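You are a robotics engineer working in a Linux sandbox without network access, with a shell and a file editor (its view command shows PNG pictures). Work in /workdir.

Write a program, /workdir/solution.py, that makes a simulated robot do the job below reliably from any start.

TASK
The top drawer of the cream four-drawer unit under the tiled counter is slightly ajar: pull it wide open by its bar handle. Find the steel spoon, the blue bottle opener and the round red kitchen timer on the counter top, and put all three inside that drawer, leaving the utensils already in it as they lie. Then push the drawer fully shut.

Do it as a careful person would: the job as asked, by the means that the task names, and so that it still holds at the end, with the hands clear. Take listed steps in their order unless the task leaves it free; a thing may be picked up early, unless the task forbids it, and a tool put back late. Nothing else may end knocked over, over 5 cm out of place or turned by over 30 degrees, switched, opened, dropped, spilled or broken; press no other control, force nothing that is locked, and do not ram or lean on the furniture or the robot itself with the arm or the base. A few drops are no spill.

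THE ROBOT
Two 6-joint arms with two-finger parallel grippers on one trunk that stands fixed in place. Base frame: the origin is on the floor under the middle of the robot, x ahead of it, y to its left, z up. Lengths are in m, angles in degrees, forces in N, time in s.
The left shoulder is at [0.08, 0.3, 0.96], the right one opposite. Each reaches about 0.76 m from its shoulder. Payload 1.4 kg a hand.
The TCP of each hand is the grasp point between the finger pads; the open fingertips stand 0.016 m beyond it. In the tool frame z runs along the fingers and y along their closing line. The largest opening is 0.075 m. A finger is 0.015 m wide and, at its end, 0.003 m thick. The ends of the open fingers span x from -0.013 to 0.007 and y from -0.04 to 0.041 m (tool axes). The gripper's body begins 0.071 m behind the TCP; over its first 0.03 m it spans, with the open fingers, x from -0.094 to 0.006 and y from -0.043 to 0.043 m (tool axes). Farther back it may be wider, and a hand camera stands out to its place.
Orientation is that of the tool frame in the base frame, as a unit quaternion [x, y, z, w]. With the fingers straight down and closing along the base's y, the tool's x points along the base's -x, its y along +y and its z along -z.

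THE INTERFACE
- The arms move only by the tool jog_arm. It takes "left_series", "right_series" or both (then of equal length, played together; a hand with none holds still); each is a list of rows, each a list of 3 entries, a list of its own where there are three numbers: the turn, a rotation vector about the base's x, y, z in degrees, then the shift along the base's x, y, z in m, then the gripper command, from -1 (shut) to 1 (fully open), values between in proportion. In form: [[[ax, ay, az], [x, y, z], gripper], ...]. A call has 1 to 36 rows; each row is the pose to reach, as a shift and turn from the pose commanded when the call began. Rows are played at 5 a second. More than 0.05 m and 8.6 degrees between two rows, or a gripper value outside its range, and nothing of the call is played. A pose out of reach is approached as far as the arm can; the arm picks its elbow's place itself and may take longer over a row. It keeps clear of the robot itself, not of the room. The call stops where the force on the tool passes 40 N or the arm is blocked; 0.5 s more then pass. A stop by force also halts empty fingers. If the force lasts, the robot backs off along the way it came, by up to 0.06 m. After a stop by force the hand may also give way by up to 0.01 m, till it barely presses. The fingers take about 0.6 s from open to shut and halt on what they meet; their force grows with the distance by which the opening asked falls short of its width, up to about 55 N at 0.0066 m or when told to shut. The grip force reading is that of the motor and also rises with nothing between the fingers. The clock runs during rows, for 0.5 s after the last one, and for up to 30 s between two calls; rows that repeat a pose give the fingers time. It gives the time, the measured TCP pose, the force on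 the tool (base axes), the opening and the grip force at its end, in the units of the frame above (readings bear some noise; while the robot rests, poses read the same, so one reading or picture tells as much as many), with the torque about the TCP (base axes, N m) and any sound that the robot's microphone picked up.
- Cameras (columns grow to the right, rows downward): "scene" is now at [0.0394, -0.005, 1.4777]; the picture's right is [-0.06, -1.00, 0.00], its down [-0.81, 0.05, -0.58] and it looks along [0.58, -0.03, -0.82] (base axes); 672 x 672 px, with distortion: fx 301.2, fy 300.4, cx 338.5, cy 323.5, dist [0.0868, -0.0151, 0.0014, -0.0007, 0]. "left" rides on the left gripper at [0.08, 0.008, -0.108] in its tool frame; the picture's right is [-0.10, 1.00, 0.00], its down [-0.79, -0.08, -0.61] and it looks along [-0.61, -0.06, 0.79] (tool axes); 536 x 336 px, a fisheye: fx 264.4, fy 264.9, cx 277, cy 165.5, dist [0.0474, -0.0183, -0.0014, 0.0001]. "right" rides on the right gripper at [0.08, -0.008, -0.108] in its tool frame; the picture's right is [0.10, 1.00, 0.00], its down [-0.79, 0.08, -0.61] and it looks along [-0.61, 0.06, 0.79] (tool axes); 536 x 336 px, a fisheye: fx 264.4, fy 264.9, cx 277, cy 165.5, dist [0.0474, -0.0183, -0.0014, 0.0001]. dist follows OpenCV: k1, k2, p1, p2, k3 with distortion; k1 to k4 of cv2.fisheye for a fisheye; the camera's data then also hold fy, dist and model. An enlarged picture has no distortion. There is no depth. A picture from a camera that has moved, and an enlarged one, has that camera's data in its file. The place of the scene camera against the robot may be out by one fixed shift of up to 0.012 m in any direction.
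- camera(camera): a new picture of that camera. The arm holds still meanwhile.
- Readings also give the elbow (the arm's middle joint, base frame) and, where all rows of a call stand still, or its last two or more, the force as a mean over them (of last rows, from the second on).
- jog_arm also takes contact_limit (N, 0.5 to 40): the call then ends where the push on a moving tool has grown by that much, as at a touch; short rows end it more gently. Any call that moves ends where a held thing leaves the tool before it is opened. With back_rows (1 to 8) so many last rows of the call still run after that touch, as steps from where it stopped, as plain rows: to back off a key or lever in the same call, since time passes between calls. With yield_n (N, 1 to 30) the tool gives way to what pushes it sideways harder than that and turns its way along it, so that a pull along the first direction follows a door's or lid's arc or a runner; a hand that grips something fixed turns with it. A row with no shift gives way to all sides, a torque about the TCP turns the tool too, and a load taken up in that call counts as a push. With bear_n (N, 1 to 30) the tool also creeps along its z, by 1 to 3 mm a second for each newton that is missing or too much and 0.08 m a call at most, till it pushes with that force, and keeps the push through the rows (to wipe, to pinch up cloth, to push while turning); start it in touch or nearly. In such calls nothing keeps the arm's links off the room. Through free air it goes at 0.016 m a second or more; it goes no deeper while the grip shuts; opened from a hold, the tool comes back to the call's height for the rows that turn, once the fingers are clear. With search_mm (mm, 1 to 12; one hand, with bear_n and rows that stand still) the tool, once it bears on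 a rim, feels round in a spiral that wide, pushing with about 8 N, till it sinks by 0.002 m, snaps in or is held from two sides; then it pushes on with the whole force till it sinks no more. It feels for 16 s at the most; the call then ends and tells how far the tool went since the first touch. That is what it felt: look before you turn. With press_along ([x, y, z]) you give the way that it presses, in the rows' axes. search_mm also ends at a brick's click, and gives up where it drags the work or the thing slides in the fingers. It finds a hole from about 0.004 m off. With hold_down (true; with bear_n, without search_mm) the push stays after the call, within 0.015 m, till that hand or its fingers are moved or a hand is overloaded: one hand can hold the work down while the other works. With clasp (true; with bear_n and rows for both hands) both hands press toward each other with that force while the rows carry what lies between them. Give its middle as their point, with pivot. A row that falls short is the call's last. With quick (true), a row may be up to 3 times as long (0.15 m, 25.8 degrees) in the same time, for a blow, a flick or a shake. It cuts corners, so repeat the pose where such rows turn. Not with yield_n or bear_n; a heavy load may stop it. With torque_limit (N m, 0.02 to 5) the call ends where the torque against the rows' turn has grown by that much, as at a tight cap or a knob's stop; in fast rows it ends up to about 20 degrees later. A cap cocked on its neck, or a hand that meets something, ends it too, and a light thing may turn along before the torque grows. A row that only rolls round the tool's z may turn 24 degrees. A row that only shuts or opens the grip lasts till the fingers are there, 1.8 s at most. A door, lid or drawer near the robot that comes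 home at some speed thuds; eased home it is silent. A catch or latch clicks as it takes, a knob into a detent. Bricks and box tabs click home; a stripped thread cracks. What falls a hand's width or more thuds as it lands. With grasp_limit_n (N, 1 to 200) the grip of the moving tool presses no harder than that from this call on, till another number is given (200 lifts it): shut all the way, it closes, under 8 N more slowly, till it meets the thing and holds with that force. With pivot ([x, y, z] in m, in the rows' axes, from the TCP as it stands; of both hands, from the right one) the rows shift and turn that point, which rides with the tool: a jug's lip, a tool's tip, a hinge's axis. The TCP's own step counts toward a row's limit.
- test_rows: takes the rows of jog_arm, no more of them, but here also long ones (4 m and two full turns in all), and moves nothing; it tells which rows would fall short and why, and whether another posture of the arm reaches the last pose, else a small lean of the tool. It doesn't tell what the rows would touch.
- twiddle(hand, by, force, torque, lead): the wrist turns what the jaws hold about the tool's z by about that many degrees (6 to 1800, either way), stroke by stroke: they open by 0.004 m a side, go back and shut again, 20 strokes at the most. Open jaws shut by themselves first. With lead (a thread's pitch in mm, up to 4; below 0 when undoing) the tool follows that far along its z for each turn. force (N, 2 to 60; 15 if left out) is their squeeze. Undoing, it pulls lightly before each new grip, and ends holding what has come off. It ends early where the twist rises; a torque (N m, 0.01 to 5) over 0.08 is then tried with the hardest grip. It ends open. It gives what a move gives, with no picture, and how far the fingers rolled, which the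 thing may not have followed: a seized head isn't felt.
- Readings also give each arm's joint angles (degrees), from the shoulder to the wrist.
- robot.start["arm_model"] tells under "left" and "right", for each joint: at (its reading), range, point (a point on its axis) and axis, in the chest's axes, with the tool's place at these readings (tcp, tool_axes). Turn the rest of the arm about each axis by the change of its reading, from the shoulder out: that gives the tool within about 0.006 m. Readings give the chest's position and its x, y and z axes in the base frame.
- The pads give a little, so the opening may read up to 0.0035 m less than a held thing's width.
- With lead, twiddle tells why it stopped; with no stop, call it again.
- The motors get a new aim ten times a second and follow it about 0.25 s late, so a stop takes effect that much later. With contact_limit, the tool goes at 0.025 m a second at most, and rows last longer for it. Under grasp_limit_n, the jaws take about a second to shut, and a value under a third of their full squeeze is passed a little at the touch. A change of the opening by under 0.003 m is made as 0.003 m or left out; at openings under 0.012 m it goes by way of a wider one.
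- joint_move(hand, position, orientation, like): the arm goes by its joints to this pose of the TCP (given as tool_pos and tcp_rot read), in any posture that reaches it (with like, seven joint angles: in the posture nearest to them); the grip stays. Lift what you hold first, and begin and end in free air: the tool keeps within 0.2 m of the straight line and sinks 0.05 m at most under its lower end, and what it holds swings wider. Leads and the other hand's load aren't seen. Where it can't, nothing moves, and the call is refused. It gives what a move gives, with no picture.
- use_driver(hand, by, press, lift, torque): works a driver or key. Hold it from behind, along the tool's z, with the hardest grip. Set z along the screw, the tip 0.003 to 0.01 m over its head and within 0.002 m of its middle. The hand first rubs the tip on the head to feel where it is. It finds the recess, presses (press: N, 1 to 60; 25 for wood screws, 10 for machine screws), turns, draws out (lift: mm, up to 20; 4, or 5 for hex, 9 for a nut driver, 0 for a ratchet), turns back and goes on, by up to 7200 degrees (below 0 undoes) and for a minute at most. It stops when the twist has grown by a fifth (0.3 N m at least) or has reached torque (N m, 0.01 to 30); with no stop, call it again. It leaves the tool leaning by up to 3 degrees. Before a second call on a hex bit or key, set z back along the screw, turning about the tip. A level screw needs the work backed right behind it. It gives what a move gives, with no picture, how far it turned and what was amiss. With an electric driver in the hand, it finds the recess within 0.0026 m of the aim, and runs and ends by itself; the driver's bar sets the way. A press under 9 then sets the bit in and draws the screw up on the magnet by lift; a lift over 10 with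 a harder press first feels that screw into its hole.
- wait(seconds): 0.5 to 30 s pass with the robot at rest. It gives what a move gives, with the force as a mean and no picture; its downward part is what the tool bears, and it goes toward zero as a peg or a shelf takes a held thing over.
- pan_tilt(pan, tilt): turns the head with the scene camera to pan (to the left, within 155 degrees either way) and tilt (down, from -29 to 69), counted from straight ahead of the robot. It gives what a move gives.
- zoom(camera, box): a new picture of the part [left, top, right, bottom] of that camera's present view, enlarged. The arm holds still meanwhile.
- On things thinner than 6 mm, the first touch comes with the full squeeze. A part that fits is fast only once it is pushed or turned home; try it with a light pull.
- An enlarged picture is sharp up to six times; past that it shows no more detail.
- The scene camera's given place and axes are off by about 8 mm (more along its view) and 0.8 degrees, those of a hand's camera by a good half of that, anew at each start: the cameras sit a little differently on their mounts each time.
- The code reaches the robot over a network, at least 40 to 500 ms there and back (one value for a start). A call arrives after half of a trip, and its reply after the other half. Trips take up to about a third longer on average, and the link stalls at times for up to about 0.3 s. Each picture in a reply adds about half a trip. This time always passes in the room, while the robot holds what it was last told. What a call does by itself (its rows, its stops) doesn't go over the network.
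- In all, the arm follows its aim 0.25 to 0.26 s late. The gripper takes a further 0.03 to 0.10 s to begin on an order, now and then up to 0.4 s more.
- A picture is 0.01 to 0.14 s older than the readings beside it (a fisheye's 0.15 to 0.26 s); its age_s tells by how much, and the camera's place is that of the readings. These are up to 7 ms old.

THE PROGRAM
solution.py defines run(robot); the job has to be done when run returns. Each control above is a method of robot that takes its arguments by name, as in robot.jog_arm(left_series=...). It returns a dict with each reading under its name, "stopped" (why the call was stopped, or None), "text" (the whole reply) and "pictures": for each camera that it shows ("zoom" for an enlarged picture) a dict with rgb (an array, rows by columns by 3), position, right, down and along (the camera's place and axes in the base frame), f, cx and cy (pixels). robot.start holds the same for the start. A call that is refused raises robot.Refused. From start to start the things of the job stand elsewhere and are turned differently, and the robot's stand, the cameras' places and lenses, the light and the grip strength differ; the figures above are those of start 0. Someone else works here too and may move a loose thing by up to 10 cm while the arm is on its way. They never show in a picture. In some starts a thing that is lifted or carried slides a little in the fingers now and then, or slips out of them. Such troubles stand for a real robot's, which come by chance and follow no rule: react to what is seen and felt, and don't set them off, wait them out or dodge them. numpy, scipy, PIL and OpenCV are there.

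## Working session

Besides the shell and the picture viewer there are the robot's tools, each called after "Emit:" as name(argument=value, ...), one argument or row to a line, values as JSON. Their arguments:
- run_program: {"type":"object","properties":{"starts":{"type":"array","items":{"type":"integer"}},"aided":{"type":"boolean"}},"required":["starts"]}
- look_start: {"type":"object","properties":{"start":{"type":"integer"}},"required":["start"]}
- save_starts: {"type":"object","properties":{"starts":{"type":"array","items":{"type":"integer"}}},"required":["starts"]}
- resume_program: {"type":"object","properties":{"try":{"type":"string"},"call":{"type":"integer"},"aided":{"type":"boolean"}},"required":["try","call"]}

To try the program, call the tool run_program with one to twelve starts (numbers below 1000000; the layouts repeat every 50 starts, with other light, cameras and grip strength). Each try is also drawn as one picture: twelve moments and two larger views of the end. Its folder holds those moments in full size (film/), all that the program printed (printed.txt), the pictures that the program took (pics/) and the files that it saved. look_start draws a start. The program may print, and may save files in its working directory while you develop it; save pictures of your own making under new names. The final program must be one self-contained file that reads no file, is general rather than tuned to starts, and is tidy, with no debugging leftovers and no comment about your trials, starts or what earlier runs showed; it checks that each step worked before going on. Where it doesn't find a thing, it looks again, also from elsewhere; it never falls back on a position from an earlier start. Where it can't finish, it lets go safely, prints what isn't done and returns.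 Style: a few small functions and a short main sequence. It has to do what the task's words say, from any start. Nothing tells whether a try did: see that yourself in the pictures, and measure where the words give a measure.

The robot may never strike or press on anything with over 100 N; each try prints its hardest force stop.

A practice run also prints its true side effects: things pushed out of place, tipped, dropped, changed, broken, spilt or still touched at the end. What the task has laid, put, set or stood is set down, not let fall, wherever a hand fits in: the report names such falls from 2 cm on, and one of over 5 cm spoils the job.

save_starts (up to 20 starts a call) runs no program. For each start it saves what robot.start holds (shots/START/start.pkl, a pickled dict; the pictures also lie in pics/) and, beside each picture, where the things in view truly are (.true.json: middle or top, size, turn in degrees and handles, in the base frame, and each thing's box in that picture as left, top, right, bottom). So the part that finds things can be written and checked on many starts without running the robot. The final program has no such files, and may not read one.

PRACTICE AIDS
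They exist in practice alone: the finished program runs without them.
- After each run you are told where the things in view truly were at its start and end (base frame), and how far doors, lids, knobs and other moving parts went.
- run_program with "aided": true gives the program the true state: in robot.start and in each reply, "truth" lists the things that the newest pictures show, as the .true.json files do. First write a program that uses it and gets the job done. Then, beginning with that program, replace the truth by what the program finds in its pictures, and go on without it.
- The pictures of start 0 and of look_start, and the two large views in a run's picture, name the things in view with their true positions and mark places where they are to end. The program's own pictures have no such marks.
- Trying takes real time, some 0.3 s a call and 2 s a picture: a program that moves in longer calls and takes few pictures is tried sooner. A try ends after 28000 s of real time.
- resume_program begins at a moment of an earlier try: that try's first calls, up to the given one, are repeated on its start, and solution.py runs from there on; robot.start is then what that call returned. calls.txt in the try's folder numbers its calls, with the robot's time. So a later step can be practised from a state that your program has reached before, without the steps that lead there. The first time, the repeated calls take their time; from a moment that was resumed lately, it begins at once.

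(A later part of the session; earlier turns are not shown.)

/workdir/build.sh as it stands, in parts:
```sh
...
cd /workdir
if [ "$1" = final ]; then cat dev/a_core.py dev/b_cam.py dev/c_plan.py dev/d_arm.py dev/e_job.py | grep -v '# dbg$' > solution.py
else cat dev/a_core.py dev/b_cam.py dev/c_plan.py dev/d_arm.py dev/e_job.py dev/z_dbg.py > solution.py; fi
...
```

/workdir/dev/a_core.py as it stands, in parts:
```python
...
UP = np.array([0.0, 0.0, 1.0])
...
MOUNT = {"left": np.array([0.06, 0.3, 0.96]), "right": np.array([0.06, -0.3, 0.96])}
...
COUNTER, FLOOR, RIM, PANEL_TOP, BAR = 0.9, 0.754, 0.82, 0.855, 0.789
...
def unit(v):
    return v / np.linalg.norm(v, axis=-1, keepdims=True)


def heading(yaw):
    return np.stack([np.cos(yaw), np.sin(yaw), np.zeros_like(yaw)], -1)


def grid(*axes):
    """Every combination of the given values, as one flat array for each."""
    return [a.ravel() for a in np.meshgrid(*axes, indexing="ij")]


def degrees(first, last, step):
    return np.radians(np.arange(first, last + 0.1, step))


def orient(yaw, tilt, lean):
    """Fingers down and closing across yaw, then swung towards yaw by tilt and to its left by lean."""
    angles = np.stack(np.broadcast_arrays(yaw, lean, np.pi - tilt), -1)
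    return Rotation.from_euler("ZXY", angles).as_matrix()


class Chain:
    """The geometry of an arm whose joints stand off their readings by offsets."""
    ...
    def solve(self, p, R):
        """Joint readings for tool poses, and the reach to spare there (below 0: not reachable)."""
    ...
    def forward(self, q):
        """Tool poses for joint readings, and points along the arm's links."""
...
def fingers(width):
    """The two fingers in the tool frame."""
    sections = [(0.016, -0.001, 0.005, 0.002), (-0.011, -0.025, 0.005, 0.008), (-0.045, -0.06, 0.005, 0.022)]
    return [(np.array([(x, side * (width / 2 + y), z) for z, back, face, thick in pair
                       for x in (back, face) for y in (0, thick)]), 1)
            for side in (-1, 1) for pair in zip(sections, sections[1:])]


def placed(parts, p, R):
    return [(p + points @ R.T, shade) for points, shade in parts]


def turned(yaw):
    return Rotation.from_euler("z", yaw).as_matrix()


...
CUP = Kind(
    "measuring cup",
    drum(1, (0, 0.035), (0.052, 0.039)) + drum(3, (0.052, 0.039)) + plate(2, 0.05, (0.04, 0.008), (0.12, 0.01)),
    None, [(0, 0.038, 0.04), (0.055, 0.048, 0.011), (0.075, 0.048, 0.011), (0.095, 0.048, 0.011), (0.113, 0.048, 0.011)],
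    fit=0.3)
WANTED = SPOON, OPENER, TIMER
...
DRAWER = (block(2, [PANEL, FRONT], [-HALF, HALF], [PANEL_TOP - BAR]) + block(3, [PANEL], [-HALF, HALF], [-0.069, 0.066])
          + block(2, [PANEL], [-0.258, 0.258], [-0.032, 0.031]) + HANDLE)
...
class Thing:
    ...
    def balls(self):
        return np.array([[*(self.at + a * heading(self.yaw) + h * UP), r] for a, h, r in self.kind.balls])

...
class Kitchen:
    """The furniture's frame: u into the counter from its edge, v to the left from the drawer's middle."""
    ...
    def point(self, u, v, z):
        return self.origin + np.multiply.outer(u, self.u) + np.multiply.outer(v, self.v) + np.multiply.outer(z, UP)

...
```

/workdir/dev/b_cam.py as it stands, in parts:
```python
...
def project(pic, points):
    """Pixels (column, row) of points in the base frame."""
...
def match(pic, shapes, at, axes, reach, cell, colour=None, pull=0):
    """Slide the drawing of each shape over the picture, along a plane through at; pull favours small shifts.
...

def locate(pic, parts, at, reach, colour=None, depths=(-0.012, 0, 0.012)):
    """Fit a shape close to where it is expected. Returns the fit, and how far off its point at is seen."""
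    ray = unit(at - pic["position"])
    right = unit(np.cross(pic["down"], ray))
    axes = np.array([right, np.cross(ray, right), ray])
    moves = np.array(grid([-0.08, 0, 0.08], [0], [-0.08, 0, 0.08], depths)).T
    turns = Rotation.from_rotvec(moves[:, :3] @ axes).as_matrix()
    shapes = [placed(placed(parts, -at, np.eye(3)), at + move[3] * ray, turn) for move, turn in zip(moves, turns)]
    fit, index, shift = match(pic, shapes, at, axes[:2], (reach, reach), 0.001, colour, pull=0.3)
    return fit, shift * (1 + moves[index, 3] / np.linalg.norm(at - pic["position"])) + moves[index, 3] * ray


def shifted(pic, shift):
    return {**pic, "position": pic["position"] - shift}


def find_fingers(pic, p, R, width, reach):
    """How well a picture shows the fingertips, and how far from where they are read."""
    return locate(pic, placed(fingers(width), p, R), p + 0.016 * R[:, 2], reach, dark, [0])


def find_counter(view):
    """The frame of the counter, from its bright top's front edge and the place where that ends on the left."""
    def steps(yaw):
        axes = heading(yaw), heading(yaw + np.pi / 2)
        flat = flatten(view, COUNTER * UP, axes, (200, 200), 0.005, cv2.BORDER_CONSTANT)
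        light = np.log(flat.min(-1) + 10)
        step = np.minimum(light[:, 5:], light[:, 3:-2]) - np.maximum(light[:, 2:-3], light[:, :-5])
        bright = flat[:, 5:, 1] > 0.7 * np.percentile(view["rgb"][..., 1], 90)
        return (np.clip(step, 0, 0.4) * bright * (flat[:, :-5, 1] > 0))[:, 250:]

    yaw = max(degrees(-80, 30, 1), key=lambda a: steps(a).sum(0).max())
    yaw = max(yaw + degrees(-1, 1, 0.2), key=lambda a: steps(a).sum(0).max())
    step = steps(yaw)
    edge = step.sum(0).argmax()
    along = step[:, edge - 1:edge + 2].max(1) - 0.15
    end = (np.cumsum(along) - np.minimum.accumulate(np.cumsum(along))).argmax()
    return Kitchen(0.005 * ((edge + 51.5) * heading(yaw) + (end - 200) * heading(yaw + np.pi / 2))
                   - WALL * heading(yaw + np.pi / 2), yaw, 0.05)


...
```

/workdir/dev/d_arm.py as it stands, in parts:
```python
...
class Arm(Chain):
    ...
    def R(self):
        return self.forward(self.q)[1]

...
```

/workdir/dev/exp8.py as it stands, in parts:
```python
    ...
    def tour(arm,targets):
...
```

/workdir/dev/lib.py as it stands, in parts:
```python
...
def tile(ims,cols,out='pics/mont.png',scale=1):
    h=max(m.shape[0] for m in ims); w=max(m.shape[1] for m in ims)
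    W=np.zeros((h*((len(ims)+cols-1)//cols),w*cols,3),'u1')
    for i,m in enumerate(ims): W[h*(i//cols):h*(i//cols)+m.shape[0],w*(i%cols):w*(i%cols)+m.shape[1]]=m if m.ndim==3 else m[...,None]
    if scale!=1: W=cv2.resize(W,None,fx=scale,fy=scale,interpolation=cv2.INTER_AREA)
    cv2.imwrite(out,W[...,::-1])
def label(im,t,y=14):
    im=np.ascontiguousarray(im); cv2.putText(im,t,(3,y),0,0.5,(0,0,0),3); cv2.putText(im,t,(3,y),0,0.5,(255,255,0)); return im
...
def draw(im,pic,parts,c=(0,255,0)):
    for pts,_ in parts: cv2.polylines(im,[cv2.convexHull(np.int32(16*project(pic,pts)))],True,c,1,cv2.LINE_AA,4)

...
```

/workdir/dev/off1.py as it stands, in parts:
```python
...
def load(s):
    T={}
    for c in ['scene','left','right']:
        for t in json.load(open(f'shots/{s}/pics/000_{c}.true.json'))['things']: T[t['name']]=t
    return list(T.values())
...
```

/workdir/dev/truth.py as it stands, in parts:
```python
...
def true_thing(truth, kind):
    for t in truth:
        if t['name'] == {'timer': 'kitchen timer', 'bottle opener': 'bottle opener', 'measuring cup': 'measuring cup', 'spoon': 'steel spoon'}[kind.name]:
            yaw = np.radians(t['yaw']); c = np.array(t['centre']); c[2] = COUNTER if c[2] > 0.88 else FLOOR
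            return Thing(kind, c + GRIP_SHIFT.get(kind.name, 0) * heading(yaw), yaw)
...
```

```bash
cd /workdir && cat > dev/t13.py <<'E'
exec(open('dev/lib.py').read())
np.set_printoptions(precision=1,suppress=True,linewidth=200)
KINDS={k.name:k for k in (*WANTED,CUP)}
ALL={}
for f in sorted(glob.glob('runs/01[78]*/tour.pkl')):
    D=pickle.load(open(f,'rb')); ims=[]; print(f,len(D)); obs=[]
    for i,d in enumerate(D):
        pic=d['pic']; p,R=d['reading']; k=Kitchen(*d['k'])
        ff,fs=find_fingers(pic,p,R,d['w'],0.012); im=pic['rgb'].copy(); draw(im,pic,placed(fingers(d['w']),p+fs,R),(255,255,0))
        out=f" {d['hand'][0]} {d['name'][:3]} {d['tilt']} pitch {np.degrees(d['q'][1:4].sum()):.0f} fing {ff:.2f} {fs@R*1e3}"
        marks=[(n,Thing(KINDS[n],*a).parts(),a[0]+KINDS[n].balls[0][1]*UP,KINDS[n].colour) for n,a in d['things'].items()]
        bar=k.point(k.bar_u,0,BAR); marks.append(('bar',placed(DRAWER,bar,turned(k.yaw)),bar,None))
        for n,parts,at,col in marks:
            px=project(pic,at); dist=np.linalg.norm(at-pic['position'])
            if not(50<px[0]<486 and 25<px[1]<200 and dist<0.55): continue
            fit,sh=locate(pic,parts,at,0.055,col,[0]); draw(im,pic,placed(parts,sh,np.eye(3)))
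            out+=f" | {n[:3]} {fit:.2f} {np.linalg.norm(sh)*1e3:.0f}"
            obs.append(dict(i=i,hand=d['hand'],q=d['q'],first=d['first'],lens=(pic['position']-p)@R,fs=fs@R,ff=ff,seen=(at+sh-p)@R,at=at,fit=fit,n=n,own=n==d['name'],tilt=d['tilt']))
        if f in sys.argv[1:] or len(sys.argv)<2: print(out)
        ims.append(label(im,f'{i}'))
    ALL[f]=obs; tile(ims,4,f'pics/tour_{f.split("/")[1][9:]}.png',0.75)
pickle.dump(ALL,open('dev/obs.pkl','wb'))
E
python dev/t13.py runs/017_start51/tour.pkl runs/018_start102/tour.pkl
```

```text
runs/017_start51/tour.pkl 10
 l bar 40 pitch 140 fing 0.15 [-2.7  1.8 -1.6] | bar 0.50 9
 l tim 40 pitch 131 fing 0.25 [-2.7  1.7 -1.6] | spo 0.52 10 | bot 0.43 11 | tim 0.62 13
 r spo 15 pitch 156 fing 0.13 [-8.2  2.8 -5.3] | spo 0.51 35 | bot 0.27 39 | tim 0.15 36
 r spo 40 pitch 141 fing 0.13 [-8.2  2.8 -5.3] | spo 0.47 36 | bot 0.31 45 | tim 0.30 46
 r bot 15 pitch 154 fing 0.12 [-7.6  0.7 -4.8] | bot 0.34 38 | tim 0.41 35
 r bot 40 pitch 141 fing 0.13 [-7.5  1.7 -4.8] | bot 0.32 39 | tim 0.33 38
 r tim 40 pitch 138 fing 0.14 [-8.3  1.8 -5.3] | tim 0.37 39
 r mea -10 pitch 174 fing 0.06 [-5.8  1.6 -3.8] | mea 0.51 29
 r mea 15 pitch 157 fing 0.12 [-7.6  0.8 -4.8] | mea 0.31 40 | bar 0.13 32
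 r mea 40 pitch 140 fing 0.13 [-7.6  0.8 -4.8] | mea 0.36 48 | bar 0.14 47
runs/018_start102/tour.pkl 9
 l bar 15 pitch 156 fing 0.09 [3.  3.3 2.2] | bar 0.41 16
 l bar 40 pitch 140 fing 0.09 [3.1 3.3 2.2] | bar 0.38 16
 l tim 40 pitch 129 fing 0.18 [3.1 3.3 2.2] | spo 0.64 19 | bot 0.35 13 | tim 0.01 59
 r spo 40 pitch 130 fing 0.19 [-0.8  0.1 -0.5] | spo 0.50 11 | bot 0.40 21
 r bot 40 pitch 130 fing 0.23 [0. 0. 0.] | bot 0.46 13 | tim 0.42 17
 r tim 40 pitch 131 fing 0.24 [0. 0. 0.] | bot 0.27 14 | tim 0.45 9
 r mea -10 pitch 176 fing 0.12 [-1.4  3.1 -1.1] | mea 0.68 13
 r mea 15 pitch 156 fing 0.05 [-3.1  2.3 -2.2] | mea 0.43 17
 r mea 40 pitch 140 fing 0.12 [ 0.1  1.  -0. ] | bot 0.24 8 | mea 0.48 14
runs/018_start110/tour.pkl 6
runs/018_start137/tour.pkl 8
runs/018_start156/tour.pkl 8
runs/018_start53/tour.pkl 7
```

View /workdir/pics/tour_51.png

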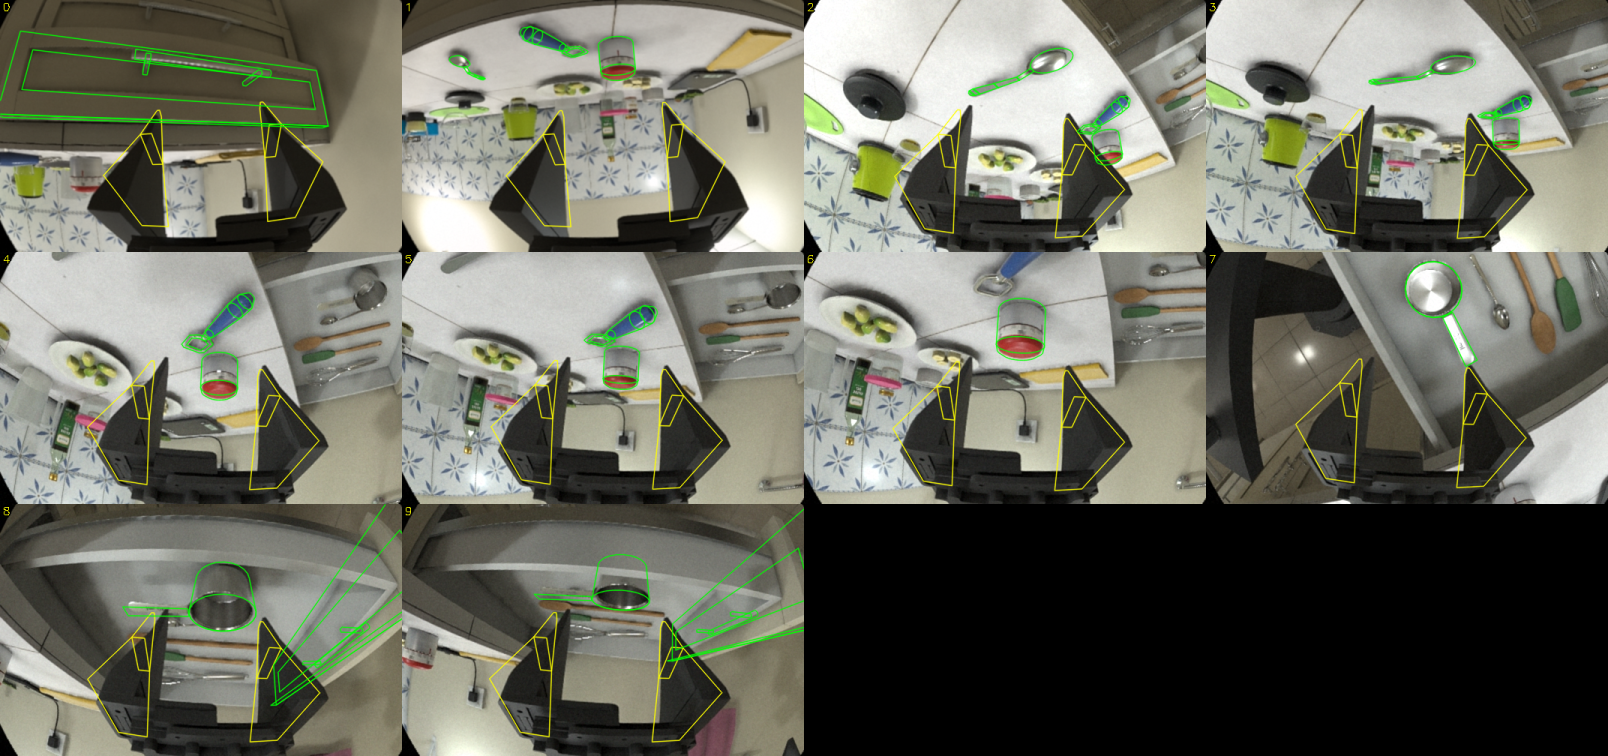

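```bash
cd /workdir && cat > dev/t14.py <<'E'
exec(open('dev/lib.py').read())
np.set_printoptions(precision=1,suppress=True,linewidth=200)
ims=[]
for f in sorted(glob.glob('runs/01[78]*/tour.pkl')):
    D=[d for d in pickle.load(open(f,'rb')) if d['hand']=='right']; d=D[0]
    pic={**d['pic'],'rgb':np.max([x['pic']['rgb'] for x in D],0)}; p,R=d['reading']
    fit,sh=locate(pic,placed(fingers(d['w']),p,R),p+0.016*R[:,2],0.012,dark,np.arange(-0.012,0.013,0.003))
    print(f,round(fit,2),sh@R*1e3,d['w'],pic['f'],pic['cx'],pic['cy'])
    im=cv2.resize((255*(pic['rgb']/255)**0.6).astype('u1'),None,fx=2,fy=2,interpolation=cv2.INTER_CUBIC)
    big={**pic,'f':2*pic['f'],'fy':2*pic['fy'],'cx':2*pic['cx']+.5,'cy':2*pic['cy']+.5}
    draw(im,big,placed(fingers(d['w']),p+sh,R),(255,255,0)); ims.append(im[240:,190:980])
tile(ims,2)
E
python dev/t14.py
```

```text
runs/017_start51/tour.pkl 0.25 [-10.8   4.2   3.6] 0.0751 264.4 277.0 165.5
runs/018_start102/tour.pkl 0.32 [ 1.6 -0.2 -6.1] 0.075 264.4 277.0 165.5
runs/018_start110/tour.pkl 0.32 [-4.7 -4.6  0.9] 0.0751 264.4 277.0 165.5
runs/018_start137/tour.pkl 0.32 [ 5.4 -3.4 -7. ] 0.0751 264.4 277.0 165.5
runs/018_start156/tour.pkl 0.32 [-3.2  1.4  1.4] 0.0749 264.4 277.0 165.5
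runs/018_start53/tour.pkl 0.27 [ 3.   5.4 -5.6] 0.075 264.4 277.0 165.5
```

View /workdir/pics/mont.png

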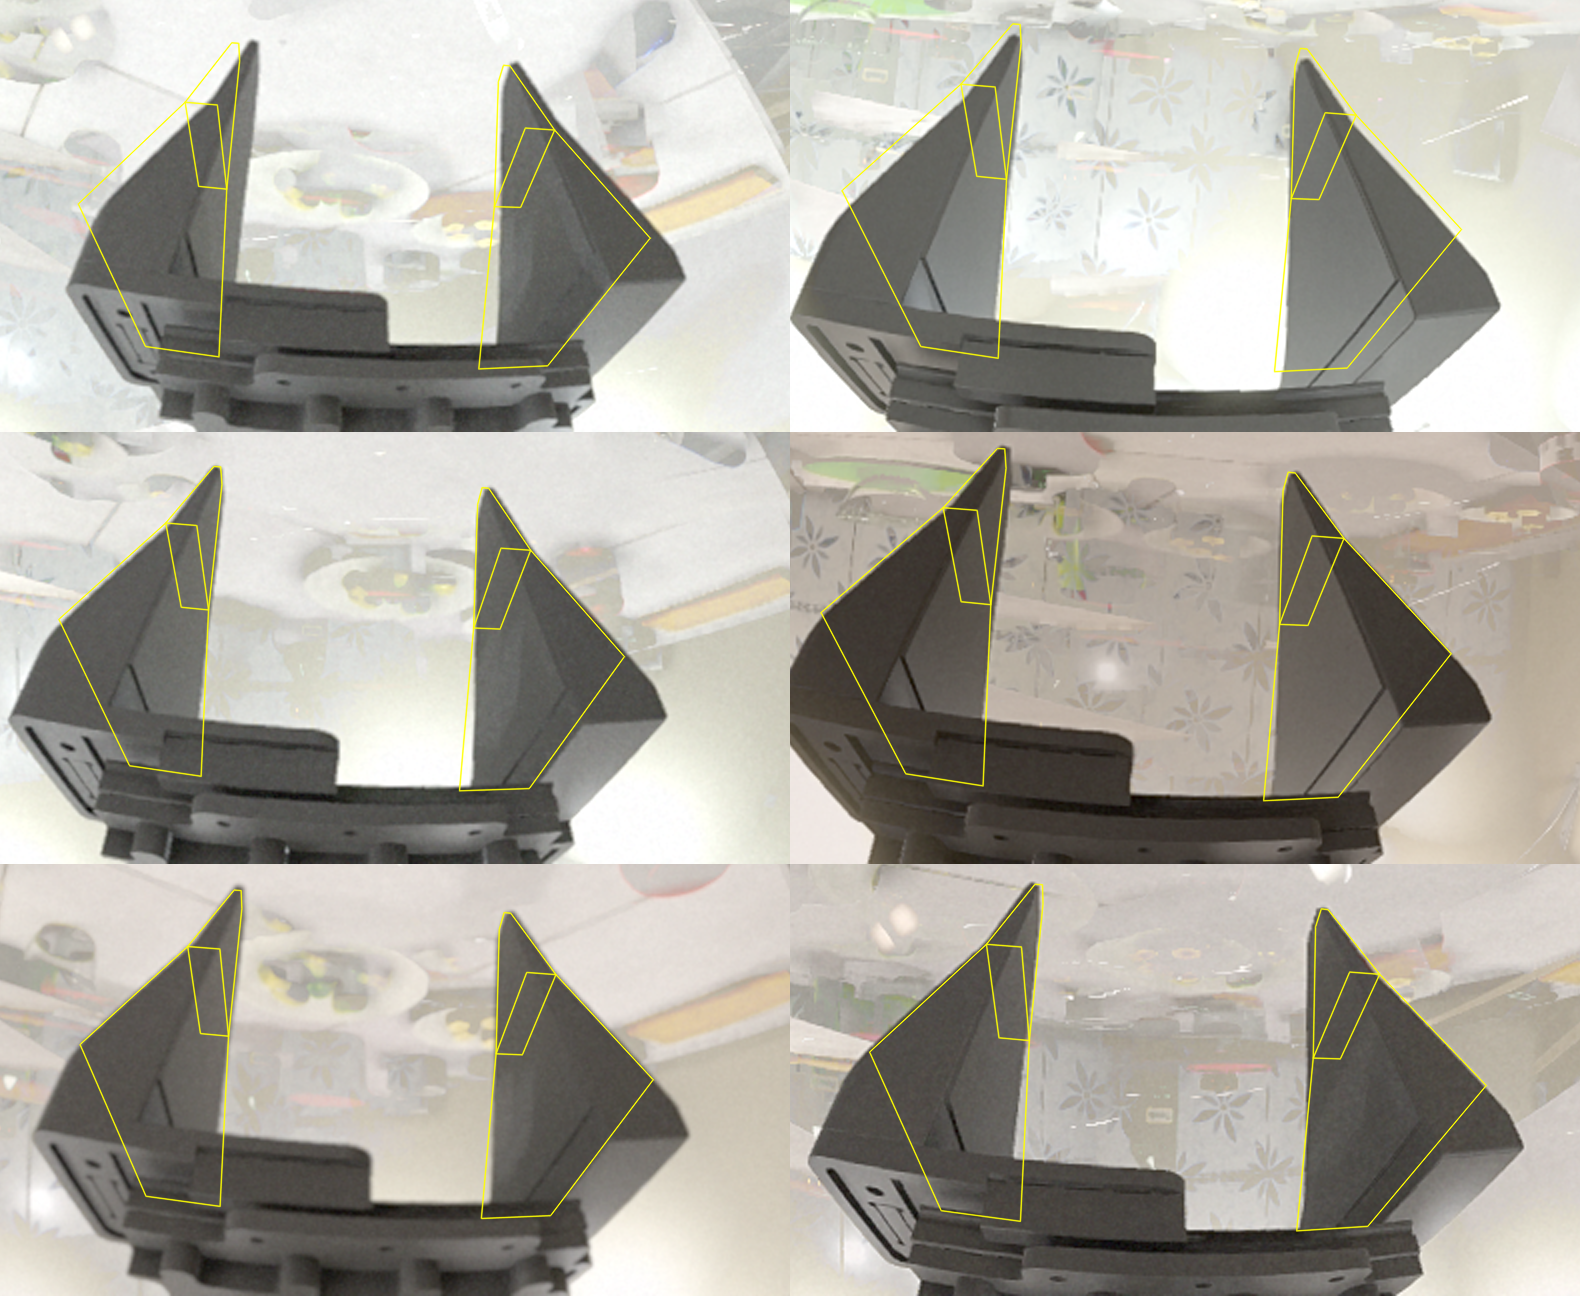

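```bash
cd /workdir && cat > dev/t14.py <<'E'
exec(open('dev/lib.py').read())
np.set_printoptions(precision=1,suppress=True,linewidth=200)
def find_fingers(pic, p, R, width):
    tips=p+0.016*R[:,2]; shift=np.zeros(3)
    for reach in (0.018,0.006,0.003):
        fit,change=locate(pic,placed(fingers(width),p+shift,R),tips+shift,reach,dark,np.linspace(-reach,reach,9),turns=[0])
        shift+=change
    return fit,shift
def locate(pic, parts, at, reach, colour=None, depths=(-0.012, 0, 0.012), turns=(-0.08, 0, 0.08)):
    ray = unit(at - pic["position"])
    right = unit(np.cross(pic["down"], ray))
    axes = np.array([right, np.cross(ray, right), ray])
    moves = np.array(grid(turns, [0], turns, depths)).T
    turns = Rotation.from_rotvec(moves[:, :3] @ axes).as_matrix()
    shapes = [placed(placed(parts, -at, np.eye(3)), at + move[3] * ray, turn) for move, turn in zip(moves, turns)]
    fit, index, shift = match(pic, shapes, at, axes[:2], (reach, reach), 0.001, colour, pull=0.3)
    return fit, shift * (1 + moves[index, 3] / np.linalg.norm(at - pic["position"])) + moves[index, 3] * ray
ims=[]
for f in sorted(glob.glob('runs/01[78]*/tour.pkl')):
  for hand in ('right','left'):
    D=[d for d in pickle.load(open(f,'rb')) if d['hand']==hand]; d=D[0]
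    pic={**d['pic'],'rgb':np.max([x['pic']['rgb'] for x in D],0)}; p,R=d['reading']
    t0=time.time(); fit,sh=find_fingers(pic,p,R,d['w'])
    print(f,hand,round(fit,2),sh@R*1e3,round(time.time()-t0,1),'single',*[f"{r[0]:.2f}{r[1]@x['reading'][1]*1e3-sh@R*1e3}" for x in D[:3] for r in [find_fingers(x['pic'],*x['reading'],x['w'])]])
    im=cv2.resize((255*(pic['rgb']/255)**0.6).astype('u1'),None,fx=2,fy=2,interpolation=cv2.INTER_CUBIC)
    big={**pic,'f':2*pic['f'],'fy':2*pic['fy'],'cx':2*pic['cx']+.5,'cy':2*pic['cy']+.5}
    draw(im,big,placed(fingers(d['w']),p+sh,R),(255,255,0)); ims.append(im[240:600,290:880])
tile(ims,3,scale=0.8)
E
python dev/t14.py
```

```text
runs/017_start51/tour.pkl right 0.34 [-13.    8.9   9.1] 0.2 single 0.27[-0.1  0.   0. ] 0.26[-0.8  0.2  1.3] 0.26[-0.5 -1.   0.6]
runs/017_start51/tour.pkl left 0.34 [-2.1  1.7 -9.2] 0.2 single 0.23[-0.  -0.   0.1] 0.35[ 0. -0. -0.]
runs/018_start102/tour.pkl right 0.36 [-0.3 -0.  -9.9] 0.2 single 0.28[ 0.4 -0.1 -0.5] 0.30[ 0. -0. -0.] 0.36[ 0.5 -0.1 -0.6]
runs/018_start102/tour.pkl left 0.26 [ 7.3  3.5 -3. ] 0.2 single 0.12[ 2.8 -0.1 -9.8] 0.14[ 0.8  0.1 -1.3] 0.25[0.1 0.  1.8]
runs/018_start110/tour.pkl right 0.35 [-3.8 -3.7  1.5] 0.2 single 0.26[-0.8  0.1 -0.6] 0.26[-0.9 -0.9 -2.3] 0.28[-0.9  0.1 -0.5]
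runs/018_start110/tour.pkl left 0.2 [-1.2  5.1  6.8] 0.2 single 0.20[0. 0. 0.]
runs/018_start137/tour.pkl right 0.34 [ 5.  -2.4 -6.4] 0.2 single 0.23[-0.  0.  0.] 0.29[-0.8  0.   1.2] 0.25[ 0.4 -0.1 -0.6]
runs/018_start137/tour.pkl left 0.25 [-0.2  2.   1.8] 0.2 single 0.28[-0.  0.  0.] 0.25[ 0.4  0.  -0.6] 0.22[0.  0.  1.8]
runs/018_start156/tour.pkl right 0.33 [-2.8  1.3  0.8] 0.2 single 0.26[0.4 0.  1.2] 0.25[ 0.4 -0.   1.2] 0.24[ 0.4 -0.   1.2]
runs/018_start156/tour.pkl left 0.3 [-5.8 -1.6  5.1] 0.2 single 0.21[ 0.8  0.1 -3. ] 0.30[ 0.5  0.1 -0.6]
runs/018_start53/tour.pkl right 0.33 [ 3.3  4.4 -6.2] 0.2 single 0.25[ 0.5 -0.2 -2.3] 0.24[ 1.2 -0.3 -1.9] 0.24[ 0.9 -0.2 -1.2]
runs/018_start53/tour.pkl left 0.18 [ 1.9 -2.7 -4.3] 0.2 single 0.18[0. 0. 0.]
```

View /workdir/pics/mont.png

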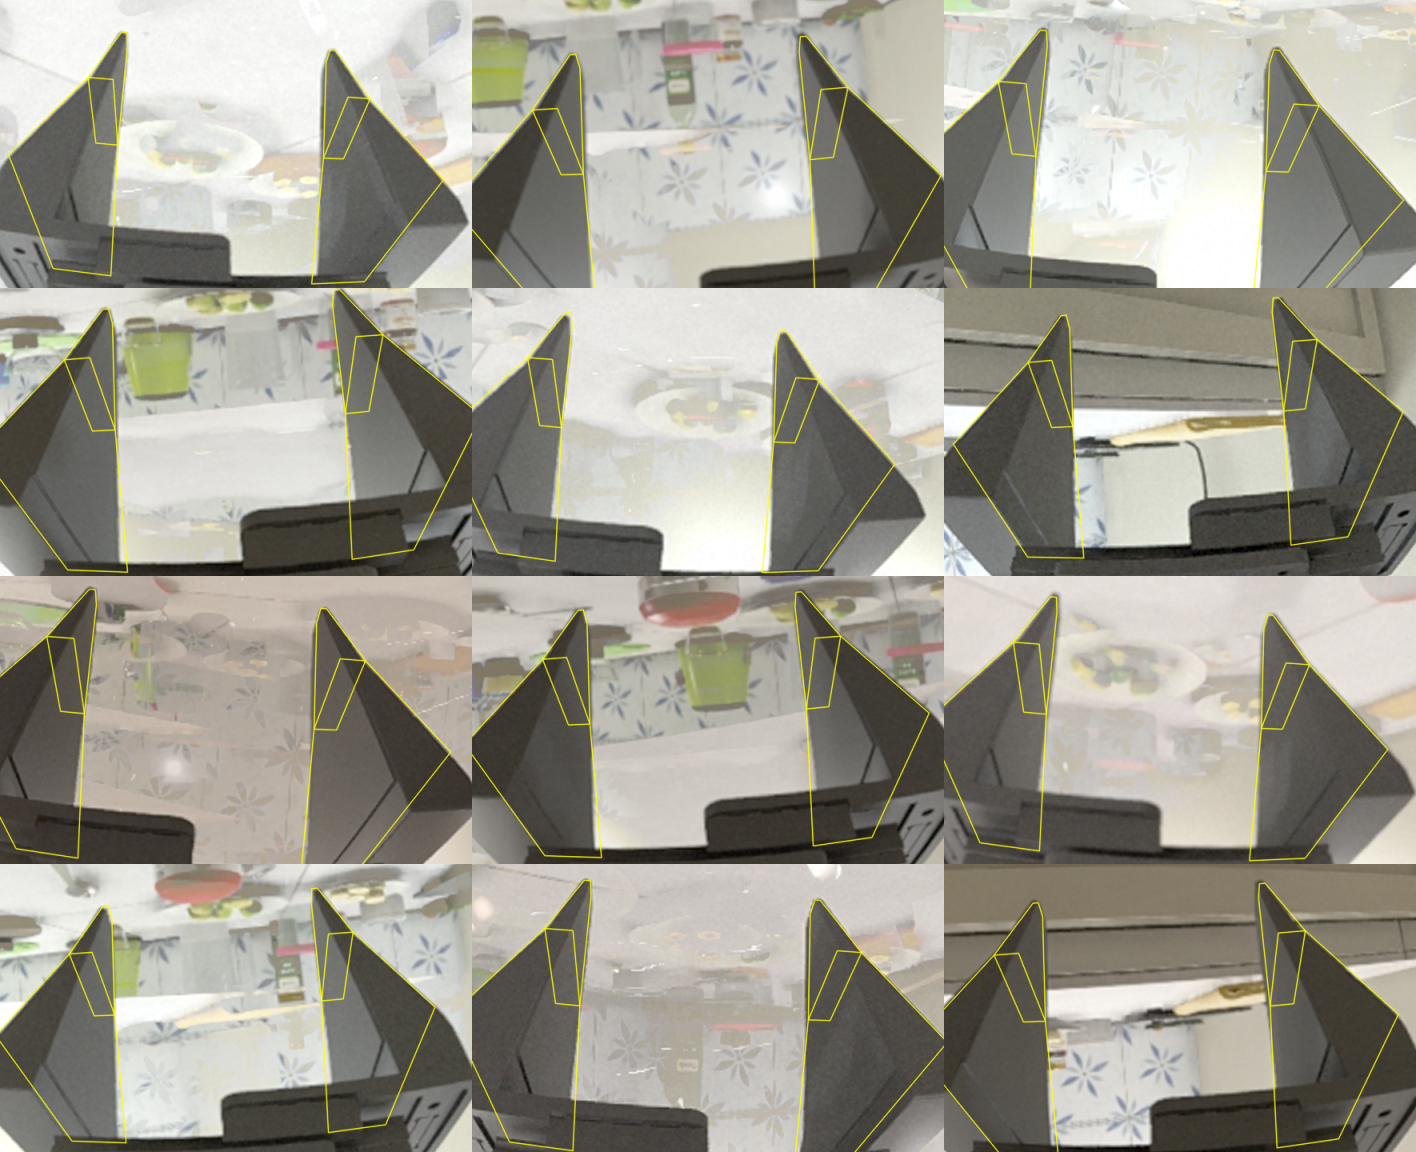

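```bash
cd /workdir && python - <<'E'
s=open('dev/b_cam.py').read()
s=s.replace('''def locate(pic, parts, at, reach, colour=None, depths=(-0.012, 0, 0.012)):''','''def locate(pic, parts, at, reach, colour=None, depths=(0,), turns=(-0.08, 0, 0.08)):''')
s=s.replace('''    moves = np.array(grid([-0.08, 0, 0.08], [0], [-0.08, 0, 0.08], depths)).T
    turns = Rotation.from_rotvec(moves[:, :3] @ axes).as_matrix()
    shapes = [placed(placed(parts, -at, np.eye(3)), at + move[3] * ray, turn) for move, turn in zip(moves, turns)]
''','''    moves = np.array(grid(turns, [0], turns, depths)).T
    centred = placed(parts, -at, np.eye(3))
    shapes = [placed(centred, at + move[3] * ray, Rotation.from_rotvec(move[:3] @ axes).as_matrix()) for move in moves]
''')
i=s.index('def shifted'); j=s.index('def find_counter')
s=s[:i]+'''def carried(pic, p, R):
    """The picture with its camera turned by R and then shifted by p."""
    return {**pic, **{axis: R @ pic[axis] for axis in ("right", "down", "along")}, "position": p + R @ pic["position"]}


def find_fingers(pic, width):
    """How well a hand's picture, in the tool frame, shows the fingers, and how far off it shows them."""
    shift = np.zeros(3)
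    for reach in (0.02, 0.006, 0.003):
        fit, change = locate(pic, placed(fingers(width), shift, np.eye(3)), shift + [0, 0, 0.016], reach, dark,
                             np.linspace(-reach, reach, 9), [0])
        shift += change
    return fit, shift


'''+s[j:]
open('dev/b_cam.py','w').write(s)
E
cat > dev/t13.py <<'E'
exec(open('dev/lib.py').read())
KINDS={k.name:k for k in (*WANTED,CUP)}
ALL={}
for f in sorted(glob.glob('runs/01[78]*/tour.pkl')):
    D=pickle.load(open(f,'rb')); obs=[]; lens={}
    for d in D:
        p,R=d['reading']; d['tool']=carried(d['pic'],-p@R,R.T); r=find_fingers(d['tool'],d['w'])
        if r[0]>lens.get(d['hand'],(0,))[0]: lens[d['hand']]=r
    for i,d in enumerate(D):
        p,R=d['reading']; k=Kitchen(*d['k']); tool=carried(d['tool'],-lens[d['hand']][1],np.eye(3)); pic=carried(tool,p,R)
        marks=[(n,Thing(KINDS[n],*a).parts(),a[0]+KINDS[n].balls[0][1]*UP,KINDS[n].colour) for n,a in d['things'].items()]
        bar=k.point(k.bar_u,0,BAR)
        if k.out<0.1: marks.append(('bar',placed(DRAWER,bar,turned(k.yaw)),bar,None))
        for n,parts,at,col in marks:
            px=project(pic,at); dist=np.linalg.norm(at-pic['position'])
            if not(50<px[0]<486 and 25<px[1]<200 and dist<0.55): continue
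            fit,sh=locate(pic,parts,at,0.055,col)
            fit,sh2=locate(pic,placed(parts,sh,np.eye(3)),at+sh,0.008,col,np.arange(-0.024,0.025,0.008)); 
            obs.append(dict(i=i,hand=d['hand'],q=d['q'],first=d['first'],lens=tool['position'],seen=(at+sh+sh2-p)@R,at=at,fit=fit,n=n,own=n==d['name'],tilt=d['tilt'],truth=d['truth']))
    ALL[f]=obs
pickle.dump(ALL,open('dev/obs.pkl','wb'))
E
python dev/t13.py
cat > dev/t15.py <<'E'
exec(open('dev/lib.py').read())
from scipy.optimize import least_squares
np.set_printoptions(precision=1,suppress=True,linewidth=200)
KINDS={k.name:k for k in (*WANTED,CUP)}
SP=np.r_[np.radians([1,0.8,0.4,4,1.5,1.5])]
def fit(O,hand,depthw=0.25,z=0.004):
    q=np.array([o['q'] for o in O]); seen=np.array([o['seen'] for o in O]); at=np.array([o['at'] for o in O]); ray=unit(seen-O[0]['lens']); first=O[0]['first']; nom=Chain(MOUNT[hand])
    def miss(x):
        c=Chain(MOUNT[hand]+x[6:],x[:6]); p,R,_=c.forward(q); m=((at-p)[:,None]@R)[:,0]-seen
        return m,c
    def res(x):
        m,c=miss(x); m=m-(1-depthw)*ray*(m*ray).sum(1,keepdims=True)
        return np.r_[m.ravel()/0.003,x[:6]/SP,(c.forward(first)[0]-nom.forward(first)[0])/[0.015,0.015,z]]
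    r=least_squares(res,np.zeros(9),loss='soft_l1',x_scale=0.01); m,c=miss(r.x)
    return r.x,m,c,ray
KNOWN={'51':([-0.3,0.8,-0.4,5.6,-0.4,0],[19.6,4.4,-3.3]),'53':([0.3,0.8,-0.1,5.9,-0.1,0],[22.4,-3.7,-2.9]),'156':([0.2,1.1,0.3,-0.2,-1.6,0],[0.3,2.6,6.6])}
for f,obs in pickle.load(open('dev/obs.pkl','rb')).items():
    s=f.split('/')[1][9:]
    for hand in ('left','right'):
        O=[o for o in obs if o['hand']==hand and o['fit']>0.2]
        x,m,c,ray=fit(O,hand); d=(m*ray).sum(1)
        print(s,hand,len(O),np.degrees(x[:6]),x[6:]*1e3,'lat',np.linalg.norm(m-ray*d[:,None],axis=1)*1e3,'dep',(d*1e3).round().astype(int))
    T={t['name']:t for o in obs for t in o['truth']}; E={}
    for o in O:
        t=true_thing(list(T.values()),KINDS[o['n']])
        if t: E[o['n']]=o['at']-t.at-KINDS[o['n']].balls[0][1]*UP
    print('    scene err',*[f'{n[:3]}{e[:2]*1e3}' for n,e in E.items()])
    if s in KNOWN:
        kc=Chain(MOUNT['right']+np.array(KNOWN[s][1])/1e3,np.radians(KNOWN[s][0]))
        cup=[o for o in O if o['n'][0]=='m'][0]['at']; tim=[o for o in O if o['n'][0]=='t'][0]['at']
        for name,sub in (('all',O),('own',[o for o in O if o['own']]),('own40+cup',[o for o in O if o['own'] and (o['tilt']==40 or o['n'][0]=='m')]),('cup',[o for o in O if o['n'][0]=='m'])):
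            c=fit(sub,'right')[2]; out=[]
            for P,e,yaw,tilt in ((cup+[-.07,.07,-.02],E.get('measuring cup'),1.,.2),(cup+[0,.16,-.02],E.get('measuring cup'),.9,.8),(cup+[.1,-.1,-.02],E.get('measuring cup'),.5,.5),(tim,E['timer'],.1,.7)):
                qq=c.solve(P,orient(yaw,tilt,0))[0]; out.append((kc.forward(qq)[0]+(e if e is not None else E['timer'])-c.forward(qq)[0])*1e3)
            print('    ',name,len(sub),*out)
E
python dev/t15.py
```

```text
51 left 4 [-0.5  0.  -0.  -0.4  0.2  0.3] [-8.3  2.8 -0.3] lat [2.4 2.  2.5 1.6] dep [  6   9 -12  -2]
51 right 14 [-0.6 -0.9 -0.   5.3  0.7 -1.7] [10.9 -3.8 -8. ] lat [3.1 1.8 2.8 1.2 2.1 3.1 2.9 1.7 1.9 1.3 0.7 3.9 0.6 1.5] dep [-11  16  -8 -13   6  -2  15   1   6  -1  -1  -2   2   0]
    scene err spo[-9.5 -8.1] bot[-10.   -5.7] tim[-11.5  -5.6] mea[-7.  -6.1]
     all 14 [-1.9 -1.7 -8.5] [ -2.   -0.8 -11.8] [-2.4  0.8 -9. ] [ -3.7   3.6 -10.4]
     own 8 [ 0.9 -4.3 -6.4] [ 1.3 -3.7 -9.1] [ 0.5 -2.3 -7.1] [-2.5 -0.5 -8.2]
     own40+cup 6 [ 0.3 -3.9 -6.9] [ 0.7 -3.3 -9.4] [-0.1 -2.1 -7.4] [-2.9 -0.3 -8.5]
     cup 3 [ 1.6 -0.9 -5.7] [ 2.8 -0.5 -9.5] [-0.7  0.2 -7.1] [-5.5  1.6 -8.4]
102 left 4 [ 0.2 -0.1 -0.   0.3  0.4  0.1] [13.8 -0.6 -1. ] lat [ 4.5 11.5  0.5  2. ] dep [ -1  13   2 -26]
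102 right 10 [-0.  -0.2 -0.  -1.  -1.  -0.5] [4.  1.5 1.5] lat [1.1 0.5 2.1 0.8 1.2 1.4 0.2 3.5 2.  1.9] dep [  3  -4  -5   6 -14   3  -7  -4 -32   3]
    scene err spo[19.4 -2.9] bot[19.8 -3. ] tim[15.2 -2.6] mea[16.4 -2.3]
110 left 1 [-0.4  0.1  0.   1.2 -0.3 -0. ] [-5.5 -9.1 -0.7] lat [0.5] dep [-3]
110 right 11 [-0.6 -0.1 -0.1  0.6  0.8  0.1] [-14.2  -3.3  -2.7] lat [1.4 3.3 2.9 2.5 2.1 4.7 4.8 1.4 6.  5.1 5.5] dep [-15 -11  -8 -12 -10  -8 -11  -9  -7  -9  19]
    scene err spo[-17.   0.] bot[-20.2  -9.5] tim[-29.7  -8.8] mea[-11.9 -15.1]
137 left 5 [ 0.5 -0.1  0.   4.2  1.7 -1. ] [-6.2 -8.1 -4.7] lat [ 7.7 15.8  4.4  0.3  3.1] dep [ -7   3 -16  -5   3]
137 right 7 [ 0.7 -0.3 -0.   3.  -1.3 -0.2] [-1.8 -8.2 -2.1] lat [2.9 0.9 2.6 3.7 2.4 3.6 2.2] dep [  9 -13   6   4  -3 -13  -3]
    scene err spo[-13.8  -4.1] bot[-19.5  -1.2] tim[-16.9  -3.8] mea[-15.3  -7.1]
156 left 3 [ 0.6  0.1  0.   2.4  1.2 -0.2] [ 9.3 -9.7 -1.3] lat [2.1 7.4 3. ] dep [  3 -29   2]
156 right 12 [-0.  -0.2  0.1  0.5  0.5  0.7] [ 2.7 -7.1  1.5] lat [3.2 2.8 1.3 1.6 0.9 1.8 0.6 1.6 3.  1.3 3.5 6. ] dep [  1 -22  11   0 -23   2  -7 -25 -16   2   5  13]
    scene err spo[ 5.3 -1.1] bot[ 4.7 -1.2] tim[ 1.2 -0.8] mea[ 2.3 -6.7]
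     all 12 [ 1.8 -1.7 -7.5] [ 0.9 -1.9 -9.5] [-0.8 -2.  -8.2] [ 0.1  4.5 -6.2]
     own 6 [ 0.2 -0.9 -4.2] [-0.1 -1.4 -5.6] [-2.8 -2.2 -4.6] [-3.4  4.2 -3.1]
     own40+cup 5 [-0.6 -1.3 -4.4] [-1.2 -1.7 -5.5] [-3.2 -2.4 -4.7] [-3.3  3.8 -3. ]
     cup 2 [-4.9 -5.6 -2.7] [-6.5 -6.6 -1. ] [-5.6 -7.5 -1.4] [-4.5 -2.6  1.1]
53 left 1 [-0.3  0.  -0.  -0.9 -0.3  0. ] [ -4.4 -18.6   0.5] lat [0.5] dep [3]
53 right 8 [ 0.8 -0.1  0.   6.3  0.6  3.4] [ 26.5 -27.9  -5.5] lat [0.3 0.2 4.7 0.2 3.7 4.6 2.  0.1] dep [-13  -4  -2  -4   0   5   3  -4]
    scene err spo[  1.4 -17.3] bot[ -0.8 -18.4] tim[ -1.2 -15.8] mea[ -2.6 -21.6]
     all 8 [ 0.3 -3.5 -5.4] [ 0.8 -4.6 -5.9] [-2.9 -6.2 -5.1] [-3.7 -1.7 -5.6]
     own 6 [-4.  -5.6 -4. ] [-3.5 -6.3 -4.3] [-5.6 -7.  -3.8] [-5.  -2.  -4.1]
     own40+cup 6 [-4.  -5.6 -4. ] [-3.5 -6.3 -4.3] [-5.6 -7.  -3.8] [-5.  -2.  -4.1]
     cup 3 [-1.9 -3.4 -1.4] [-2.  -2.2 -4.6] [-2.4 -0.6 -2.9] [ 0.7  8.1 -4. ]
```

```bash
cd /workdir && cat > dev/t16.py <<'E'
exec(open('dev/t15.py').read().split('KNOWN=')[0])
KNOWN={'51':([-0.3,0.8,-0.4,5.6,-0.4,0],[19.6,4.4,-3.3]),'53':([0.3,0.8,-0.1,5.9,-0.1,0],[22.4,-3.7,-2.9]),'156':([0.2,1.1,0.3,-0.2,-1.6,0],[0.3,2.6,6.6])}
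for s,(a,b) in KNOWN.items():
    first=np.radians([11,7.6,118.7,53.4,0.3,11]); print(s,(Chain(MOUNT['right']+np.array(b)/1e3,np.radians(a)).forward(first)[0]-Chain(MOUNT['right']).forward(first)[0])*1e3)
def fit(O,loss,sp,depthw=0):
    hand='right'
    q=np.array([o['q'] for o in O]); seen=np.array([o['seen'] for o in O]); at=np.array([o['at'] for o in O]); ray=unit(seen-O[0]['lens']); first=O[0]['first']; nom=Chain(MOUNT[hand])
    def res(x):
        c=Chain(MOUNT[hand]+x[6:],x[:6]); p,R,_=c.forward(q); m=((at-p)[:,None]@R)[:,0]-seen; m=m-(1-depthw)*ray*(m*ray).sum(1,keepdims=True); m/=0.003
        n=np.linalg.norm(m,axis=1,keepdims=True)+1e-9
        m=m*{'none':1,'l1':np.sqrt(2*(np.sqrt(1+n*n)-1))/n,'cauchy':2*np.sqrt(np.log1p(n*n/4))/n}[loss]
        return np.r_[m.ravel(),(x[:6]-np.radians([0,0.7,0,2,0,0]))/np.radians(sp),(c.forward(first)[0]-nom.forward(first)[0])/[0.015,0.015,0.003]]
    x=least_squares(res,np.zeros(9),x_scale=0.01).x
    return Chain(MOUNT[hand]+x[6:],x[:6]),x
rng=np.random.default_rng(0)
for loss,sp,dw in (('none',[1,.5,.3,4,1.5,1],0),('l1',[1,.5,.3,4,1.5,1],0),('cauchy',[1,.5,.3,4,1.5,1],0),('cauchy',[1,.5,.3,4,1.5,1],0.2)):
  print(loss,sp,dw)
  for f,obs in pickle.load(open('dev/obs.pkl','rb')).items():
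    s=f.split('/')[1][9:]
    O=[o for o in obs if o['hand']=='right' and o['fit']>0.2 and o['own'] and (o['tilt']==40 or o['n'][0]=='m')]
    T={t['name']:t for o in obs for t in o['truth']}
    c,x=fit(O,loss,sp,dw); cup=[o for o in O if o['n'][0]=='m'][0]['at']
    t=true_thing(list(T.values()),CUP); e=cup-t.at-CUP.balls[0][1]*UP if t else 0
    kc=Chain(MOUNT['right']+np.array(KNOWN[s][1])/1e3+e,np.radians(KNOWN[s][0])) if s in KNOWN else c
    qq=np.array([c.solve(P,orient(yaw,tilt,0))[0] for P,yaw,tilt in ((cup+[-.07,.07,-.02],1.,.2),(cup+[0,.12,-.02],.9,.8),(cup+[.1,-.1,-.02],.5,.5))])
    worst=[]
    for i,o in enumerate(O):
        if o['n'][0]!='m':
            for a in range(6):
                O2=[dict(z) for z in O]; O2[i]['at']=o['at']+rng.uniform(0.02,0.05)*heading(rng.uniform(0,7))
                worst.append(np.abs(fit(O2,loss,sp,dw)[0].forward(qq)[0]-c.forward(qq)[0]).max()*1e3)
    print('  ',s,len(O),np.degrees(x[:6]),*((kc.forward(qq)[0]-c.forward(qq)[0])*1e3 if s in KNOWN else []),'outlier',np.percentile(worst,[50,100]))
E
python dev/t16.py
```

```text
51 [-1.4 -2.1  0.3]
53 [-2.3 -7.6  0.2]
156 [-1.4 -1.6  1. ]
none [1, 0.5, 0.3, 4, 1.5, 1] 0
   51 6 [-0.2  0.5 -0.   4.6 -1.  -0. ] [ 0.3 -5.1 -3.1] [ 1.2 -4.  -5.3] [ 0.1 -3.3 -4.1] outlier [ 9.1 19.1]
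   102 6 [-0.   0.6 -0.  -1.6 -0.7 -0.3] outlier [ 4.2 13.7]
   110 4 [ 0.4  0.5  0.   1.2 -0.2 -0.1] outlier [ 7.5 21.3]
   137 5 [ 0.5  0.6 -0.   2.3 -0.4  0. ] outlier [ 9.1 20.6]
   156 5 [ 0.2  0.7  0.   0.1  0.6 -0.1] [-1.  -1.1 -0.9] [-1.5 -1.7 -1.6] [-3.8 -2.6 -1.2] outlier [ 6.2 16.1]
   53 6 [ 1.   0.7  0.   5.7 -0.4  0.4] [-4.3 -6.6 -0.4] [-3.5 -7.2 -0.8] [-6.2 -8.3 -0.6] outlier [ 6.7 14.4]
l1 [1, 0.5, 0.3, 4, 1.5, 1] 0
   51 6 [-0.2  0.5 -0.   4.5 -0.9 -0. ] [ 0.2 -5.2 -2.9] [ 1.1 -4.  -5.1] [ 0.  -3.3 -4. ] outlier [1.7 4.8]
   102 6 [-0.   0.6 -0.  -1.6 -0.7 -0.3] outlier [1.5 3. ]
   110 4 [ 0.3  0.5 -0.   1.2 -0.2 -0. ] outlier [2.6 9.4]
   137 5 [ 0.4  0.7 -0.   2.4 -0.2  0. ] outlier [1.8 9.5]
   156 5 [ 0.2  0.7  0.   0.1  0.5 -0. ] [-1.5 -1.7 -1. ] [-2.1 -2.2 -1.7] [-4.1 -2.9 -1.4] outlier [1.7 3.9]
   53 6 [ 0.8  0.8  0.   5.6 -0.1  0.2] [-4.9 -7.  -0.4] [-4.3 -7.3 -0.9] [-6.4 -8.  -0.7] outlier [1.7 4.5]
cauchy [1, 0.5, 0.3, 4, 1.5, 1] 0
   51 6 [-0.2  0.5 -0.   4.5 -0.9 -0. ] [ 0.2 -5.2 -3. ] [ 1.1 -4.  -5.2] [ 0.1 -3.3 -4. ] outlier [0.9 2.3]
   102 6 [-0.   0.6 -0.  -1.6 -0.7 -0.3] outlier [0.6 1.9]
   110 4 [ 0.3  0.5  0.   1.2 -0.2 -0. ] outlier [2.1 6.6]
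   137 5 [ 0.4  0.7 -0.   2.4 -0.3  0. ] outlier [1.7 7.9]
   156 5 [ 0.2  0.7  0.   0.1  0.5 -0. ] [-1.3 -1.5 -1. ] [-1.9 -2.  -1.7] [-4.  -2.8 -1.3] outlier [1.  1.8]
   53 6 [ 0.8  0.8  0.   5.6 -0.1  0.2] [-4.8 -7.  -0.4] [-4.2 -7.3 -0.9] [-6.4 -8.1 -0.7] outlier [1.  3.1]
cauchy [1, 0.5, 0.3, 4, 1.5, 1] 0.2
   51 6 [-0.3  0.4 -0.   4.6 -0.8  0. ] [ 0.4 -4.7 -3.8] [ 1.2 -3.5 -6. ] [ 0.5 -2.6 -4.8] outlier [0.6 3.5]
   102 6 [-0.1  0.6 -0.  -1.6 -0.5 -0.2] outlier [0.7 1.6]
   110 4 [ 0.1  0.5 -0.   1.1 -0.3 -0. ] outlier [1.8 7.1]
   137 5 [ 0.5  0.6 -0.   2.4 -0.2  0. ] outlier [1.3 3.9]
   156 5 [ 0.1  0.6  0.   0.2  0.4 -0. ] [-1.  -1.8 -1.8] [-1.7 -2.3 -2.5] [-3.4 -2.8 -2.2] outlier [0.8 1.9]
   53 6 [ 0.7  0.7  0.   5.7 -0.1  0.3] [-4.5 -6.6 -1.5] [-4.  -6.9 -1.8] [-5.7 -7.6 -1.6] outlier [1.1 3.4]
```

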